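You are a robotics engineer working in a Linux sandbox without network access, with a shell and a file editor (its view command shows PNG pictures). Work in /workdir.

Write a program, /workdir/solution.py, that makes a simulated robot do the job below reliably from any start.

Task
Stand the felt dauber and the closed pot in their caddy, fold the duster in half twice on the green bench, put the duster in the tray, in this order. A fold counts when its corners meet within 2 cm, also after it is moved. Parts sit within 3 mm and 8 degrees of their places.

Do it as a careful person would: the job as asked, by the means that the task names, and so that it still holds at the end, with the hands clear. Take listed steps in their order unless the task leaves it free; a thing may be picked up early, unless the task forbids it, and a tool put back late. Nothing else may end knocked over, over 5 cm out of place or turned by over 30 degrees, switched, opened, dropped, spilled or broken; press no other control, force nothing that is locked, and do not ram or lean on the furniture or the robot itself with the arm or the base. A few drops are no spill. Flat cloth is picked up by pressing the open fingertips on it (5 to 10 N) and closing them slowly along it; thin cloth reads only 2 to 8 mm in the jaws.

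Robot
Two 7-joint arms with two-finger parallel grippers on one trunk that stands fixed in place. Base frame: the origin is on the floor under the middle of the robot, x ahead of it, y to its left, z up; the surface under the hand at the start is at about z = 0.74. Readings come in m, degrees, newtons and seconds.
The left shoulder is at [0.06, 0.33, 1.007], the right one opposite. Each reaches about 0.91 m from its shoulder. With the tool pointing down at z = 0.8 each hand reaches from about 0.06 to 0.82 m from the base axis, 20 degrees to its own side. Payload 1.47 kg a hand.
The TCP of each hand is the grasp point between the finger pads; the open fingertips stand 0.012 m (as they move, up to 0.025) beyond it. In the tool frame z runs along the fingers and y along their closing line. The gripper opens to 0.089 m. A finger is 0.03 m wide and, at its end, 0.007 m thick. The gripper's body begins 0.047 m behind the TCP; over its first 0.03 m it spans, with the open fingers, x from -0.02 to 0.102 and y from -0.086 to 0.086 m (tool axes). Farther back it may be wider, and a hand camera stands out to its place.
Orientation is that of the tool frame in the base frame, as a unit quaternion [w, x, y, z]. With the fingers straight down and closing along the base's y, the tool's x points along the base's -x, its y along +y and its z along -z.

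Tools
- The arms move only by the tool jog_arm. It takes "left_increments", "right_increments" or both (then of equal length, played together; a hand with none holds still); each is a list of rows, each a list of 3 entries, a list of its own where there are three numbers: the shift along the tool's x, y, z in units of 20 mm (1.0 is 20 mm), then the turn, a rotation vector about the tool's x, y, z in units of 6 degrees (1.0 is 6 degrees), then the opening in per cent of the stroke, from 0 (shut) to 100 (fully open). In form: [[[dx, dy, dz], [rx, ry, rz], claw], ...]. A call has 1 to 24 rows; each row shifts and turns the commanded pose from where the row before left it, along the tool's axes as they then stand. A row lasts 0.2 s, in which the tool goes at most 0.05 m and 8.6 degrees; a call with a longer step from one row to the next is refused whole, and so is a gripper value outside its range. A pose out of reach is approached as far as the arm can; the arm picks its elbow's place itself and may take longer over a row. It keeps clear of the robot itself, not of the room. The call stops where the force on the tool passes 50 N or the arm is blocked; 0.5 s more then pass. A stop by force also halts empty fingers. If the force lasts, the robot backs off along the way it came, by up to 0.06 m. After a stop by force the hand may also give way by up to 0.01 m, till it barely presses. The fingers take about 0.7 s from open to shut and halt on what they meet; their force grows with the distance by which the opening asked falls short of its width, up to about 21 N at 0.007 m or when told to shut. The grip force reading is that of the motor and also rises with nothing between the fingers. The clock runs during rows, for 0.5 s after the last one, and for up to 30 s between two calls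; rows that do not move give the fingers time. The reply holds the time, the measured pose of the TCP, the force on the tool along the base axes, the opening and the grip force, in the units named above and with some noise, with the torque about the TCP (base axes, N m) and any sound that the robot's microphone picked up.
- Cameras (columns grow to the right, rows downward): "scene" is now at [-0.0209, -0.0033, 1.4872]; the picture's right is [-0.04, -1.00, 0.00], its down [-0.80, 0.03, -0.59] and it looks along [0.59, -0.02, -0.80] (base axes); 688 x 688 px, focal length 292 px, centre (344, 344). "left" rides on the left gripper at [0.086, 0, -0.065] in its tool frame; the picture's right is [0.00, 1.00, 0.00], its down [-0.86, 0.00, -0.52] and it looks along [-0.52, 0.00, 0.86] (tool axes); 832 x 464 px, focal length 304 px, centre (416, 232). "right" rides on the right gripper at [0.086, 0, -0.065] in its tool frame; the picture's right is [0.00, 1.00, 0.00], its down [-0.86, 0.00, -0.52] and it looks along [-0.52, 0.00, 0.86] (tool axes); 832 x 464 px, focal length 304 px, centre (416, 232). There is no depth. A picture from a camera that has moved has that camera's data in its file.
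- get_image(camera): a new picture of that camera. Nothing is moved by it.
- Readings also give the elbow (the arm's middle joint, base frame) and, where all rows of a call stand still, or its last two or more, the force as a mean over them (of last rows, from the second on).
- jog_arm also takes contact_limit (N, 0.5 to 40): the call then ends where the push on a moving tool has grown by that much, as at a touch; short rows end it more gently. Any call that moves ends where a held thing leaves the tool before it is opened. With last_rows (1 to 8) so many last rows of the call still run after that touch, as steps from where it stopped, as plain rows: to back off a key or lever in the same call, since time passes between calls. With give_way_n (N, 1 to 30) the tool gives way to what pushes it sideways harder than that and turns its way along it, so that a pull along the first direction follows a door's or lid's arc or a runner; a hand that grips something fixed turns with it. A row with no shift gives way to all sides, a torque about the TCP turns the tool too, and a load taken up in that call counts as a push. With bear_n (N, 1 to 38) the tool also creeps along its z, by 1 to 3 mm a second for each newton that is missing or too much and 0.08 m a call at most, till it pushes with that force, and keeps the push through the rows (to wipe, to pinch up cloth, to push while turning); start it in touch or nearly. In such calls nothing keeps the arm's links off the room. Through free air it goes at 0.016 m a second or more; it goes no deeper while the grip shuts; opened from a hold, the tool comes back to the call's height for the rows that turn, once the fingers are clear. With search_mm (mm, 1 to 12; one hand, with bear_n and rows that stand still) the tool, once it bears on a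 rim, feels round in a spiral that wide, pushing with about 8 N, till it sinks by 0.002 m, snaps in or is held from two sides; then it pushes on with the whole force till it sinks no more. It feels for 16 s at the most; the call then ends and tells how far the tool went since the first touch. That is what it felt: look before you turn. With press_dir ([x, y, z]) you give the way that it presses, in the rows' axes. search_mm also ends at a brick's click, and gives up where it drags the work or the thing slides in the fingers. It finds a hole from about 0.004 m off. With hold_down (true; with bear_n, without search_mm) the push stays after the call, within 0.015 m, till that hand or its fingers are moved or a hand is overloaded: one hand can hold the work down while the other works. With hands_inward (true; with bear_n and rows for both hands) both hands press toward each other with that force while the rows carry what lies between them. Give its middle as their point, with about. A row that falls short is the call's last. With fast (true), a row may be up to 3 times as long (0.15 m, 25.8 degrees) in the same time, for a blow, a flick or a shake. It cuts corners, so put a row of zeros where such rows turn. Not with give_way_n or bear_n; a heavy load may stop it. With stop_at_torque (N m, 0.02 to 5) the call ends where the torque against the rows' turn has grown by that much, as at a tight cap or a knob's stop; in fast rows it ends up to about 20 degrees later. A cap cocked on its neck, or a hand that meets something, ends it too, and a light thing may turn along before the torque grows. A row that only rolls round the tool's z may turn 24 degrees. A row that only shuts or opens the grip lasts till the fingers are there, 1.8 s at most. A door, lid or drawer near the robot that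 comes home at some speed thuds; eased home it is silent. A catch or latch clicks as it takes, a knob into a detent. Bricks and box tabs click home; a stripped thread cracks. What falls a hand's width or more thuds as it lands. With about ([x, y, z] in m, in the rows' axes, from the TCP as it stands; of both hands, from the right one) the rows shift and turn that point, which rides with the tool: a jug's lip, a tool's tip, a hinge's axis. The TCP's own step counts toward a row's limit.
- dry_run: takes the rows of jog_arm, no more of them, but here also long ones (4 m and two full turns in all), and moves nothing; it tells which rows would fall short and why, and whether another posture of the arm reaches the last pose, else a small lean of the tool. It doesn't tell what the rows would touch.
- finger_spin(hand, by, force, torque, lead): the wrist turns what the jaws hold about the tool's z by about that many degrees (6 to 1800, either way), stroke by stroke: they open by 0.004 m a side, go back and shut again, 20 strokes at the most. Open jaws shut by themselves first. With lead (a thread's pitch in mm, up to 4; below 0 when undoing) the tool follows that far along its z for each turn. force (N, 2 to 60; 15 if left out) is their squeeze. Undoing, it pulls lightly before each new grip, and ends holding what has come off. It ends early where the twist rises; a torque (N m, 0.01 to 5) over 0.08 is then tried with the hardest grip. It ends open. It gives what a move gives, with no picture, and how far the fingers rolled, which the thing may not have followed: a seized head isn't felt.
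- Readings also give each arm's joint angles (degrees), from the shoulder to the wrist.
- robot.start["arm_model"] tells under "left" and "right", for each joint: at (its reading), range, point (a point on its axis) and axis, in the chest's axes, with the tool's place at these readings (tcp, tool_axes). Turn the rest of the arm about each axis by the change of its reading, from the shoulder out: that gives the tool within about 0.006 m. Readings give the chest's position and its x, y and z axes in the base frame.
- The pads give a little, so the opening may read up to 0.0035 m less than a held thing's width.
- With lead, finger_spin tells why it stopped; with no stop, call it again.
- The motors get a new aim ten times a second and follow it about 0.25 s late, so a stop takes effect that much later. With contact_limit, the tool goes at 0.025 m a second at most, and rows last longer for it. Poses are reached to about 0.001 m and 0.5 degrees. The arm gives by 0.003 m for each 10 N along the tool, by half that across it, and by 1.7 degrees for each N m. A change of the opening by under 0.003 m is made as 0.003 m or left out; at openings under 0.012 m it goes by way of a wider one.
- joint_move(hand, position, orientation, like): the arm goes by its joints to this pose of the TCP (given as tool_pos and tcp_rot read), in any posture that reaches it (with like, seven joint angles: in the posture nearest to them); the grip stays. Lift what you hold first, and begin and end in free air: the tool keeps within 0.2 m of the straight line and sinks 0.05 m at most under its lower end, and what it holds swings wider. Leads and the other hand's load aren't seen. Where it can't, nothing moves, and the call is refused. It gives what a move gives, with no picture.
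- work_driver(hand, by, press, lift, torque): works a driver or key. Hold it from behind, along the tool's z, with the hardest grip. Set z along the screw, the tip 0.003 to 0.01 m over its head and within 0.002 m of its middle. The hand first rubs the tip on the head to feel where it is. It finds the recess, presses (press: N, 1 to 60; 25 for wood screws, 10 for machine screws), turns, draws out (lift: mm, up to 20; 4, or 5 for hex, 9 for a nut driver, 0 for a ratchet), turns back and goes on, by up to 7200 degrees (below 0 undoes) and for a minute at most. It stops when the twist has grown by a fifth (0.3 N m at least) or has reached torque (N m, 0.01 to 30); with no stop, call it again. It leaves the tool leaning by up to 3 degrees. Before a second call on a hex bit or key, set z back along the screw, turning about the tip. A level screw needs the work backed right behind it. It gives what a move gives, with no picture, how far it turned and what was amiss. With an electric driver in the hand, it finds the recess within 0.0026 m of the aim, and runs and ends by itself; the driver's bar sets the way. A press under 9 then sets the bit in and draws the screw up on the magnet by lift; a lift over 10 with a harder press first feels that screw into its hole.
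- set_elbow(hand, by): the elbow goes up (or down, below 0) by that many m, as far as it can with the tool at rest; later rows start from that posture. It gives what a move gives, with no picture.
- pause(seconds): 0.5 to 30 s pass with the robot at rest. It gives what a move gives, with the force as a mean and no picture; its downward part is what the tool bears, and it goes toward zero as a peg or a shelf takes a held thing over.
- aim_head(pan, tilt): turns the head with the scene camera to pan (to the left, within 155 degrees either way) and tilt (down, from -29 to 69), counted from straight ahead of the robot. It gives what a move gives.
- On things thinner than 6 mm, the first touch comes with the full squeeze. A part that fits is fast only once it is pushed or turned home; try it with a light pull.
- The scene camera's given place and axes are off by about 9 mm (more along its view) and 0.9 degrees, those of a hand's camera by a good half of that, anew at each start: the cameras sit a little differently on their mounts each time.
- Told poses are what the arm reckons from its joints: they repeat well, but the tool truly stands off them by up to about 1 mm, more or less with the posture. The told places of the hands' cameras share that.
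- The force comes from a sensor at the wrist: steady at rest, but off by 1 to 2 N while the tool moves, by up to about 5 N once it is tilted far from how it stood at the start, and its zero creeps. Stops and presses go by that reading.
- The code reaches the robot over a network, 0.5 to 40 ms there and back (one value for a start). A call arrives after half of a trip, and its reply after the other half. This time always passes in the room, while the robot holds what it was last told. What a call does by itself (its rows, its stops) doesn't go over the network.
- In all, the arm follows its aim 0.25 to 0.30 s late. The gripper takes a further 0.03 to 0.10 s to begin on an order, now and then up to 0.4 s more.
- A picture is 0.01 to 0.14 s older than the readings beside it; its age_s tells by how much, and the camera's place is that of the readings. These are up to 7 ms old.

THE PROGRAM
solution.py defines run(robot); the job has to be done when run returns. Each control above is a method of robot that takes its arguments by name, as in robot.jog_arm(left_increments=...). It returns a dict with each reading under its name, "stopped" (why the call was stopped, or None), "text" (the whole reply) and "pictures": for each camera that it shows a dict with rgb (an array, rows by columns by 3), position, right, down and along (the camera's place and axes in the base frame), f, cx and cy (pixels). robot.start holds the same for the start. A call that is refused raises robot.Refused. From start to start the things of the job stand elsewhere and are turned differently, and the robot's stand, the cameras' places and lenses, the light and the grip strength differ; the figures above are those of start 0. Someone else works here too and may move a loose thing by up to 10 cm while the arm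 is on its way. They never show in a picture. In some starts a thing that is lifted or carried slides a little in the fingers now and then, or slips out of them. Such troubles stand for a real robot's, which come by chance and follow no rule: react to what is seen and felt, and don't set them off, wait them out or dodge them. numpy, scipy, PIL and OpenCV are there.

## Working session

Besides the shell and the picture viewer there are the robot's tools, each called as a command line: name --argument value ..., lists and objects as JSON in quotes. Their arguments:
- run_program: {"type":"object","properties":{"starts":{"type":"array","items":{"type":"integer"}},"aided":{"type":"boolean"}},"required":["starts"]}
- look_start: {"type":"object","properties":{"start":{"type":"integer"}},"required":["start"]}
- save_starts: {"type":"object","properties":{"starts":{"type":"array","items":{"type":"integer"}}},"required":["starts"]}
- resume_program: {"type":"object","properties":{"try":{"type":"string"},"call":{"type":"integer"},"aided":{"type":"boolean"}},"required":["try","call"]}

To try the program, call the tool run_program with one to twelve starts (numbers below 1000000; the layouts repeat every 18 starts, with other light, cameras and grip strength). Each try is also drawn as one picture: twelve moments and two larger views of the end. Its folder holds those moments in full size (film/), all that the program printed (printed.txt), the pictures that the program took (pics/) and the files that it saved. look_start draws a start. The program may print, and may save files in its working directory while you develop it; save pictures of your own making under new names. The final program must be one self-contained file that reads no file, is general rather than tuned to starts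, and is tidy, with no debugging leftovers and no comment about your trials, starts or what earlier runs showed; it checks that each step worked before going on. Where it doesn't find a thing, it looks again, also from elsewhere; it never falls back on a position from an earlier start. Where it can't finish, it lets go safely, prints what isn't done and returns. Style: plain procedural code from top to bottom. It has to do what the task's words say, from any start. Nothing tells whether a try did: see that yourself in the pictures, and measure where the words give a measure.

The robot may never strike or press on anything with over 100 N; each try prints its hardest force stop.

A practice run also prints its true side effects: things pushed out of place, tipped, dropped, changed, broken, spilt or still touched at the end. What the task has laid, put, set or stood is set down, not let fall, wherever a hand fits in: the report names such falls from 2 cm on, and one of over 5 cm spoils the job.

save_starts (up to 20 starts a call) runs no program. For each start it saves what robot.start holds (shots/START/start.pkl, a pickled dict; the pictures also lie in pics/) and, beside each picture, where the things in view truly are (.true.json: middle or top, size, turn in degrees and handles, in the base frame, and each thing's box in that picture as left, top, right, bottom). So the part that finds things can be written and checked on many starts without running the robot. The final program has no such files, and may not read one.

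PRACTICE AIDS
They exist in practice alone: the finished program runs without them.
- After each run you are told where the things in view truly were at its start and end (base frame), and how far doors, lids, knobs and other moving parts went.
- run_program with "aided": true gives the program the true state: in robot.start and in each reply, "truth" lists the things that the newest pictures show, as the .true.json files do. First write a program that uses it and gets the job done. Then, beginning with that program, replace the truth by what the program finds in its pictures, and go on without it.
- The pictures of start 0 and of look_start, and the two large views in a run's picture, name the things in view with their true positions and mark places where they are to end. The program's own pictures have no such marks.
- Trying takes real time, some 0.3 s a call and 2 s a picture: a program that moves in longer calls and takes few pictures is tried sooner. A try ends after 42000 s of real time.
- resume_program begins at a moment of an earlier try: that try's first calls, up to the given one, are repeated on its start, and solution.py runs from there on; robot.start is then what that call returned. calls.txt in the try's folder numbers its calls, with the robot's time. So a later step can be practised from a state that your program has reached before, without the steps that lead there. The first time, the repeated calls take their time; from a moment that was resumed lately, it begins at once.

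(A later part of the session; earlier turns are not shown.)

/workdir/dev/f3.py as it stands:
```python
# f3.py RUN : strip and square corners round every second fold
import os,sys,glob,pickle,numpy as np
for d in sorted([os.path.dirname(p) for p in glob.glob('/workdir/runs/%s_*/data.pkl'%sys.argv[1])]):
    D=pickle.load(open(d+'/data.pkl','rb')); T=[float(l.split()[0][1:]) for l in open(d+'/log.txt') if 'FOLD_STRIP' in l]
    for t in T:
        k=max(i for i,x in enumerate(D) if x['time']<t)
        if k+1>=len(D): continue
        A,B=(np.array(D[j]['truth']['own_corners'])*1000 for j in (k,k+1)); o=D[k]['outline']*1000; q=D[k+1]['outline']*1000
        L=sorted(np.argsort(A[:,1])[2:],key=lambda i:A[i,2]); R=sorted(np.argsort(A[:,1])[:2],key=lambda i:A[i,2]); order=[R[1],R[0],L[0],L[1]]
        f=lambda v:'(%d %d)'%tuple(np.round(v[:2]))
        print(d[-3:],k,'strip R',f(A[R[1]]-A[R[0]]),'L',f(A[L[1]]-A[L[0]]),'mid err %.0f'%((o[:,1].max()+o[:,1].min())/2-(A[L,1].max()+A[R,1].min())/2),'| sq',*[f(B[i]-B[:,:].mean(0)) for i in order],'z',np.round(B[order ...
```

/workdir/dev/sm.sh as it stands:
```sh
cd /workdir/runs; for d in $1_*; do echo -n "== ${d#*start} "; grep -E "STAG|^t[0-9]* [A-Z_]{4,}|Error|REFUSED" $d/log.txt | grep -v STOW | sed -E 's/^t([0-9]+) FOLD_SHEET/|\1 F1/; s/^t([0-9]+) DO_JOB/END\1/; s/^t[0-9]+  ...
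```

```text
start 215: the program ran to its end; ended at 859 s after 452 calls; force stops 0; side effects: none; picture: runs/160_start215/film.png
truly, at the start (base frame, m): caddy middle [0.446, -0.238, 0.748], turned -93.0 degrees; turned pot middle [0.414, -0.117, 0.759], turned -85.0 degrees; turned lid middle [0.338, -0.058, 0.756], turned 94.0 degrees; felt dauber middle [0.444, -0.362, 0.767], turned -46.0 degrees; duster middle [0.421, 0.124, 0.755], its own corners [[0.469, 0.142, 0.741], [0.524, 0.085, 0.765], [0.32, 0.093, 0.742], [0.384, 0.208, 0.741]], 28% lying open; green bench top [0.64, -0.37, 0.74], turned 180.0 degrees; tray top [0.646, -0.225, 0.745], turned -66.0 degrees; maple pillar middle [0.412, -0.423, 0.822], turned -90.0 degrees; maple pillar middle [0.412, -0.471, 0.822], turned -90.0 degrees; maple pillar middle [0.412, -0.519, 0.822], turned -90.0 degrees; red candle middle [0.358, -0.423, 0.78], turned -90.0 degrees; red candle middle [0.358, -0.471, 0.78], turned -90.0 degrees; maple pillar middle [0.412, -0.567, 0.822], turned -90.0 degrees; vane wheel middle [0.578, -0.48, 0.763], turned -90.0 degrees; pillar rack middle [0.385, -0.495, 0.752], turned -90.0 degrees; red candle middle [0.358, -0.519, 0.78], turned -90.0 degrees
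truly, at the end (base frame, m): caddy middle [0.446, -0.237, 0.748], turned -92.0 degrees; turned pot middle [0.447, -0.208, 0.763], turned -83.0 degrees; turned lid middle [0.448, -0.208, 0.79], turned 95.0 degrees; felt dauber middle [0.444, -0.279, 0.771], turned -47.0 degrees; duster middle [0.404, 0.093, 0.742], its own corners [[0.476, -0.066, 0.741], [0.475, 0.25, 0.743], [0.479, 0.251, 0.745], [0.481, -0.062, 0.742]], 50% lying open; green bench top [0.64, -0.37, 0.74], turned 180.0 degrees; tray top [0.646, -0.225, 0.745], turned -66.0 degrees; maple pillar middle [0.412, -0.567, 0.822], turned -90.0 degrees; maple pillar middle [0.412, -0.519, 0.822], turned -90.0 degrees; maple pillar middle [0.412, -0.471, 0.822], turned -90.0 degrees; maple pillar middle [0.412, -0.423, 0.822], turned -90.0 degrees; red candle middle [0.358, -0.567, 0.78], turned -90.0 degrees; red candle middle [0.358, -0.519, 0.78], turned -90.0 degrees; turned tree middle [0.358, -0.646, 0.783], turned -90.0 degrees; red candle middle [0.358, -0.471, 0.78], turned -90.0 degrees; postal carton back bottom flap middle [0.391, 0.6, 0.751], turned to 0.0 degrees (shut 90.0, open 0.0)
truly, parts that move: postal carton back bottom flap turns from 90 (shut) to 0 (open) degrees: 0 at the start, 0 to 0 on the way, 0 at the end; postal carton right bottom flap turns from 90 (shut) to 0 (open) degrees: -0 at the start, -0 to -0 on the way, -0 at the end; postal carton back wall turns from 90 (shut) to 0 (open) degrees: 178 at the start, 178 to 178 on the way, 178 at the end; postal carton right wall turns from 90 (shut) to 0 (open) degrees: 2 at the start, 2 to 2 on the way, 2 at the end; postal carton back top flap turns from 90 (shut) to 0 (open) degrees: 0 at the start, 0 to 0 on the way,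 0 at the end; postal carton front bottom flap turns from 90 (shut) to 0 (open) degrees: 0 at the start, 0 to 0 on the way, 0 at the end; postal carton left bottom flap turns from 90 (shut) to 0 (open) degrees: 0 at the start, 0 to 0 on the way, 0 at the end; postal carton left wall turns from 90 (shut) to 0 (open) degrees: 2 at the start, 2 to 2 on the way, 2 at the end
Not done: time.

start 217: the program ran to its end; ended at 454 s after 247 calls; force stops 0; side effects: none; picture: runs/160_start217/film.png
truly, at the start (base frame, m): caddy middle [0.397, -0.249, 0.748], turned -96.0 degrees; turned pot middle [0.304, -0.088, 0.759], turned -106.0 degrees; turned lid middle [0.295, -0.236, 0.756], turned -151.0 degrees; felt dauber middle [0.398, -0.358, 0.767], turned 32.0 degrees; duster middle [0.403, 0.031, 0.756], its own corners [[0.436, 0.053, 0.741], [0.491, -0.007, 0.764], [0.294, -0.011, 0.741], [0.383, 0.107, 0.741]], 26% lying open; green bench top [0.59, -0.37, 0.74], turned 180.0 degrees; tray top [0.581, -0.246, 0.745], turned -82.0 degrees; maple pillar middle [0.362, -0.423, 0.822], turned -90.0 degrees; maple pillar middle [0.362, -0.471, 0.822], turned -90.0 degrees; maple pillar middle [0.362, -0.519, 0.822], turned -90.0 degrees; red candle middle [0.308, -0.423, 0.78], turned -90.0 degrees; red candle middle [0.308, -0.471, 0.78], turned -90.0 degrees; tray middle [0.581, -0.246, 0.755], turned -82.0 degrees; maple pillar middle [0.362, -0.567, 0.822], turned -90.0 degrees; vane wheel middle [0.528, -0.48, 0.763], turned -90.0 degrees; pillar rack middle [0.335, -0.495, 0.752], turned -90.0 degrees
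truly, at the end (base frame, m): caddy middle [0.398, -0.248, 0.748], turned -96.0 degrees; turned pot middle [0.402, -0.22, 0.763], turned -106.0 degrees; turned lid middle [0.402, -0.22, 0.79], turned -151.0 degrees; felt dauber middle [0.394, -0.29, 0.771], turned 32.0 degrees; duster middle [0.583, -0.245, 0.75], its own corners [[0.645, -0.16, 0.746], [0.644, -0.159, 0.747], [0.673, -0.198, 0.746], [0.642, -0.167, 0.746]], 26% lying open; green bench top [0.59, -0.37, 0.74], turned 180.0 degrees; tray top [0.581, -0.246, 0.745], turned -82.0 degrees; maple pillar middle [0.362, -0.567, 0.822], turned -90.0 degrees; maple pillar middle [0.362, -0.519, 0.822], turned -90.0 degrees; maple pillar middle [0.362, -0.471, 0.822], turned -90.0 degrees; maple pillar middle [0.362, -0.423, 0.822], turned -90.0 degrees; red candle middle [0.308, -0.567, 0.78], turned -90.0 degrees; red candle middle [0.308, -0.519, 0.78], turned -90.0 degrees; postal carton back wall middle [0.43, 0.6, 0.751], turned to 178.0 degrees (shut 90.0, open 0.0); turned tree middle [0.308, -0.646, 0.783], turned -90.0 degrees; red candle middle [0.308, -0.471, 0.78], turned -90.0 degrees
truly, parts that move: postal carton back wall turns from 90 (shut) to 0 (open) degrees: 178 at the start, 178 to 178 on the way, 178 at the end; postal carton back bottom flap turns from 90 (shut) to 0 (open) degrees: 0 at the start, 0 to 0 on the way, 0 at the end; postal carton back top flap turns from 90 (shut) to 0 (open) degrees: 0 at the start, 0 to 0 on the way, 0 at the end; postal carton front bottom flap turns from 90 (shut) to 0 (open) degrees: 0 at the start, 0 to 0 on the way, 0 at the end; postal carton left wall turns from 90 (shut) to 0 (open) degrees: 2 at the start, 2 to 2 on the way, 2 at the end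; postal carton left bottom flap turns from 90 (shut) to 0 (open) degrees: 0 at the start, 0 to 0 on the way, 0 at the end; postal carton left top flap turns from 90 (shut) to 0 (open) degrees: 0 at the start, 0 to 0 on the way, 0 at the end
Not done: time.

start 218: the program ran to its end; ended at 633 s after 329 calls; force stops 0; side effects: none; picture: runs/160_start218/film.png
truly, at the start (base frame, m): caddy middle [0.46, -0.245, 0.748], turned -75.0 degrees; turned pot middle [0.45, -0.071, 0.759], turned 76.0 degrees; turned lid middle [0.348, -0.209, 0.756], turned -109.0 degrees; felt dauber middle [0.335, -0.069, 0.767], turned -178.0 degrees; duster middle [0.507, 0.125, 0.756], its own corners [[0.525, 0.175, 0.741], [0.609, 0.163, 0.755], [0.42, 0.036, 0.741], [0.459, 0.19, 0.741]], 27% lying open; green bench top [0.64, -0.32, 0.74], turned 180.0 degrees; tray top [0.649, -0.207, 0.745], turned -81.0 degrees; maple pillar middle [0.412, -0.373, 0.822], turned -90.0 degrees; maple pillar middle [0.412, -0.421, 0.822], turned -90.0 degrees; red candle middle [0.358, -0.373, 0.78], turned -90.0 degrees; maple pillar middle [0.412, -0.469, 0.822], turned -90.0 degrees; red candle middle [0.358, -0.421, 0.78], turned -90.0 degrees; red candle middle [0.358, -0.469, 0.78], turned -90.0 degrees; maple pillar middle [0.412, -0.517, 0.822], turned -90.0 degrees; pillar rack middle [0.385, -0.445, 0.752], turned -90.0 degrees; tray middle [0.649, -0.207, 0.755], turned -81.0 degrees
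truly, at the end (base frame, m): caddy middle [0.461, -0.245, 0.748], turned -75.0 degrees; turned pot middle [0.455, -0.218, 0.763], turned 80.0 degrees; turned lid middle [0.454, -0.218, 0.79], turned -109.0 degrees; felt dauber middle [0.472, -0.286, 0.771], turned -178.0 degrees; duster middle [0.646, -0.21, 0.751], its own corners [[0.713, -0.126, 0.746], [0.7, -0.124, 0.746], [0.745, -0.183, 0.746], [0.67, -0.113, 0.746]], 25% lying open; green bench top [0.64, -0.32, 0.74], turned 180.0 degrees; tray top [0.65, -0.207, 0.745], turned -81.0 degrees; maple pillar middle [0.412, -0.517, 0.822], turned -90.0 degrees; maple pillar middle [0.412, -0.469, 0.822], turned -90.0 degrees; maple pillar middle [0.412, -0.421, 0.822], turned -90.0 degrees; turned tree middle [0.358, -0.596, 0.783], turned -90.0 degrees; red candle middle [0.358, -0.517, 0.78], turned -90.0 degrees; turned tree middle [0.358, -0.643, 0.783], turned -90.0 degrees; red candle middle [0.358, -0.469, 0.78], turned -90.0 degrees; maple pillar middle [0.412, -0.373, 0.822], turned -90.0 degrees; fan shaft middle [0.358, -0.784, 0.825], turned -90.0 degrees
truly, parts that move: postal carton right bottom flap turns from 90 (shut) to 0 (open) degrees: -0 at the start, -0 to -0 on the way, -0 at the end; postal carton back bottom flap turns from 90 (shut) to 0 (open) degrees: 0 at the start, 0 to 0 on the way, 0 at the end; postal carton right wall turns from 90 (shut) to 0 (open) degrees: 2 at the start, 2 to 2 on the way, 2 at the end; postal carton back wall turns from 90 (shut) to 0 (open) degrees: 178 at the start, 178 to 178 on the way, 178 at the end; postal carton right top flap turns from 90 (shut) to 0 (open) degrees: -0 at the start, -0 to -0 on the way, -0 at the end; postal carton back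 top flap turns from 90 (shut) to 0 (open) degrees: 0 at the start, 0 to 0 on the way, 0 at the end; postal carton front bottom flap turns from 90 (shut) to 0 (open) degrees: 0 at the start, 0 to 0 on the way, 0 at the end; postal carton left bottom flap turns from 90 (shut) to 0 (open) degrees: 0 at the start, 0 to 0 on the way, 0 at the end
Not done: time.

start 220: the program ran to its end; ended at 391 s after 218 calls; force stops 0; side effects: none; picture: runs/160_start220/film.png
truly, at the start (base frame, m): caddy middle [0.517, -0.281, 0.748], turned -90.0 degrees; turned pot middle [0.507, -0.072, 0.759], turned 168.0 degrees; turned lid middle [0.422, -0.22, 0.756], turned -19.0 degrees; felt dauber middle [0.38, -0.343, 0.767], turned 67.0 degrees; duster middle [0.518, 0.072, 0.76], its own corners [[0.546, 0.123, 0.741], [0.608, 0.043, 0.754], [0.413, 0.011, 0.741], [0.496, 0.153, 0.742]], 26% lying open; green bench top [0.69, -0.37, 0.74], turned 180.0 degrees; tray top [0.699, -0.223, 0.745], turned -75.0 degrees; maple pillar middle [0.462, -0.423, 0.822], turned -90.0 degrees; maple pillar middle [0.462, -0.471, 0.822], turned -90.0 degrees; red candle middle [0.408, -0.423, 0.78], turned -90.0 degrees; maple pillar middle [0.462, -0.519, 0.822], turned -90.0 degrees; red candle middle [0.408, -0.471, 0.78], turned -90.0 degrees; red candle middle [0.408, -0.519, 0.78], turned -90.0 degrees; pillar rack middle [0.435, -0.495, 0.752], turned -90.0 degrees; maple pillar middle [0.462, -0.567, 0.822], turned -90.0 degrees; red candle middle [0.408, -0.567, 0.78], turned -90.0 degrees
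truly, at the end (base frame, m): caddy middle [0.518, -0.281, 0.748], turned -91.0 degrees; turned pot middle [0.518, -0.252, 0.763], turned 168.0 degrees; turned lid middle [0.518, -0.252, 0.79], turned -19.0 degrees; felt dauber middle [0.517, -0.323, 0.771], turned 67.0 degrees; duster middle [0.459, 0.088, 0.743], its own corners [[0.532, 0.232, 0.753], [0.534, 0.227, 0.753], [0.541, -0.04, 0.741], [0.534, -0.06, 0.741]], 48% lying open; green bench top [0.69, -0.37, 0.74], turned 180.0 degrees; tray top [0.699, -0.223, 0.745], turned -75.0 degrees; maple pillar middle [0.462, -0.567, 0.822], turned -90.0 degrees; maple pillar middle [0.462, -0.519, 0.822], turned -90.0 degrees; maple pillar middle [0.462, -0.471, 0.822], turned -90.0 degrees; maple pillar middle [0.462, -0.423, 0.822], turned -90.0 degrees; red candle middle [0.408, -0.567, 0.78], turned -90.0 degrees; red candle middle [0.408, -0.519, 0.78], turned -90.0 degrees; turned tree middle [0.408, -0.646, 0.783], turned -90.0 degrees; red candle middle [0.408, -0.471, 0.78], turned -90.0 degrees; turned tree middle [0.408, -0.693, 0.783], turned -90.0 degrees
truly, parts that move: postal carton back bottom flap turns from 90 (shut) to 0 (open) degrees: 0 at the start, 0 to 0 on the way, 0 at the end; postal carton back wall turns from 90 (shut) to 0 (open) degrees: 178 at the start, 178 to 178 on the way, 178 at the end; postal carton back top flap turns from 90 (shut) to 0 (open) degrees: 0 at the start, 0 to 0 on the way, 0 at the end; postal carton front bottom flap turns from 90 (shut) to 0 (open) degrees: 0 at the start, 0 to 0 on the way, 0 at the end; postal carton left bottom flap turns from 90 (shut) to 0 (open) degrees: 0 at the start, 0 to 0 on the way, 0 at the end; postal carton left wall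 turns from 90 (shut) to 0 (open) degrees: 2 at the start, 2 to 2 on the way, 2 at the end; postal carton left top flap turns from 90 (shut) to 0 (open) degrees: 0 at the start, 0 to 0 on the way, 0 at the end
Not done: time.

start 221: the program ran to its end; ended at 778 s after 399 calls; force stops 0; side effects: none; picture: runs/160_start221/film.png
truly, at the start (base frame, m): caddy middle [0.511, -0.266, 0.748], turned -82.0 degrees; turned pot middle [0.378, -0.12, 0.759], turned 31.0 degrees; turned lid middle [0.373, -0.261, 0.756], turned -38.0 degrees; felt dauber middle [0.516, -0.116, 0.767], turned -38.0 degrees; duster middle [0.598, 0.041, 0.76], its own corners [[0.625, 0.08, 0.742], [0.69, 0.018, 0.755], [0.502, -0.021, 0.741], [0.567, 0.115, 0.742]], 26% lying open; green bench top [0.69, -0.37, 0.74], turned 180.0 degrees; tray top [0.707, -0.244, 0.745], turned -70.0 degrees; maple pillar middle [0.462, -0.423, 0.822], turned -90.0 degrees; red candle middle [0.408, -0.423, 0.78], turned -90.0 degrees; maple pillar middle [0.462, -0.471, 0.822], turned -90.0 degrees; red candle middle [0.408, -0.471, 0.78], turned -90.0 degrees; maple pillar middle [0.462, -0.519, 0.822], turned -90.0 degrees; red candle middle [0.408, -0.519, 0.78], turned -90.0 degrees; pillar rack middle [0.435, -0.495, 0.752], turned -90.0 degrees; maple pillar middle [0.462, -0.567, 0.822], turned -90.0 degrees; red tape gun middle [0.554, 0.4, 0.769], turned 0.0 degrees
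truly, at the end (base frame, m): caddy middle [0.511, -0.267, 0.748], turned -83.0 degrees; turned pot middle [0.508, -0.238, 0.763], turned 31.0 degrees; turned lid middle [0.508, -0.238, 0.79], turned -36.0 degrees; felt dauber middle [0.516, -0.309, 0.771], turned -38.0 degrees; duster middle [0.448, 0.067, 0.744], its own corners [[0.496, 0.174, 0.741], [0.507, 0.115, 0.751], [0.536, 0.129, 0.741], [0.522, 0.14, 0.748]], 27% lying open; green bench top [0.69, -0.37, 0.74], turned 180.0 degrees; tray top [0.707, -0.244, 0.745], turned -70.0 degrees; maple pillar middle [0.462, -0.567, 0.822], turned -90.0 degrees; maple pillar middle [0.462, -0.519, 0.822], turned -90.0 degrees; maple pillar middle [0.462, -0.471, 0.822], turned -90.0 degrees; maple pillar middle [0.462, -0.423, 0.822], turned -90.0 degrees; red candle middle [0.408, -0.567, 0.78], turned -90.0 degrees; red candle middle [0.408, -0.519, 0.78], turned -90.0 degrees; turned tree middle [0.408, -0.646, 0.783], turned -90.0 degrees; red candle middle [0.408, -0.471, 0.78], turned -90.0 degrees; turned tree middle [0.408, -0.693, 0.783], turned -90.0 degrees
truly, parts that move: postal carton right bottom flap turns from 90 (shut) to 0 (open) degrees: -0 at the start, -0 to -0 on the way, -0 at the end; postal carton back bottom flap turns from 90 (shut) to 0 (open) degrees: 0 at the start, 0 to 0 on the way, 0 at the end; postal carton right wall turns from 90 (shut) to 0 (open) degrees: 2 at the start, 2 to 2 on the way, 2 at the end; postal carton back wall turns from 90 (shut) to 0 (open) degrees: 178 at the start, 178 to 178 on the way, 178 at the end; postal carton back top flap turns from 90 (shut) to 0 (open) degrees: 0 at the start, 0 to 0 on the way, 0 at the end; postal carton front bottom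 flap turns from 90 (shut) to 0 (open) degrees: 0 at the start, 0 to 0 on the way, 0 at the end; postal carton left bottom flap turns from 90 (shut) to 0 (open) degrees: 0 at the start, 0 to 0 on the way, 0 at the end; postal carton left wall turns from 90 (shut) to 0 (open) degrees: 2 at the start, 2 to 2 on the way, 2 at the end
Not done: time.
```

```bash
cd /workdir; sh dev/sm.sh 160; python3 dev/f3.py 160
```

```text
== 211 S S S S S O S 
== 212 S S |344 F1 h3.7 1.9 F2 E12 (-8 8)g12 h6.5 IN E19 (-17 10)g20 h3.1 IN LAY False 
== 213 S S |308 F1 u2.1 7.7 F2 gap 4,11 
== 214 S S |312 F1 h4.0 2.0 F2 E5 (-4 3)g10 h3.6 IN E21 (-7 20)g22 LAY False gap 22 
== 215 S S S S S S S S |845 F1 
== 216 S S S S S |488 F1 h3.3 2.9 F2 E30 (-27 11)g28 FORCED u2.0 h8.8 IN LAY False 
== 217 S S |308 F1 h3.5 1.9 F2 E27 (-18 20)g25 FORCED h3.2 IN LAY False 
== 218 S S |327 F1 h7.6 3.2 F2 E12 (-7 10)g16 u1.6 h2.7 IN E38 (-20 32)g42 h4.9 IN E45 (-19 41)g46 h4.9 IN E49 (-31 38)g52 h4.9 IN LAY False 
== 220 S S |323 F1 u2.0 2.9 F2 gap 5,21 
== 221 S S S |403 F1 S |541 F1 h8.1 2.9 F2 FORCED u2.0 u2.0 u2.0 u2.3 LAY False 
== 222 S S S S |567 F1 h7.7 2.6 F2 
== 225 S S S |453 F1 u1.9 2.9 F2 gap 4,22 
212 6 strip R (4 2) L (-4 5) mid err 1 | sq (-3 -1) (-3 2) (6 -5) (0 5) z [1, 2, 4, 6]
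213 4 strip R (6 3) L (0 1) mid err 4 | sq (-2 -134) (-5 -136) (5 140) (2 131) z [1, 1, 1, 7]
214 5 strip R (6 2) L (-2 3) mid err 2 | sq (-1 -6) (1 2) (0 -2) (-1 4) z [1, 2, 4, 2]
216 9 strip R (-2 4) L (8 7) mid err -1 | sq (6 -12) (-5 7) (-11 10) (11 -4) z [1, 1, 1, 1]
217 5 strip R (5 2) L (2 0) mid err 5 | sq (-3 0) (-6 6) (-1 8) (9 -14) z [1, 1, 1, 2]
218 4 strip R (6 2) L (0 -6) mid err -1 | sq (6 -6) (0 4) (-4 6) (0 -6) z [1, 1, 2, 4]
220 5 strip R (1 3) L (5 -5) mid err -3 | sq (6 -130) (-1 -150) (-3 142) (-1 137) z [1, 1, 13, 13]
221 10 strip R (3 1) L (2 -4) mid err -6 | sq (16 -20) (4 -8) (-18 28) (0 0) z [1, 6, 1, 11]
222 11 strip R (-6 -13) L (3 11) mid err 3 | sq (-25 29) (7 -50) (-16 26) (35 -6) z [1, 7, 1, 1]
225 8 strip R (0 5) L (-2 -1) mid err -2 | sq (6 -155) (18 -136) (-11 146) (-13 145) z [1, 1, 1, 4]
```

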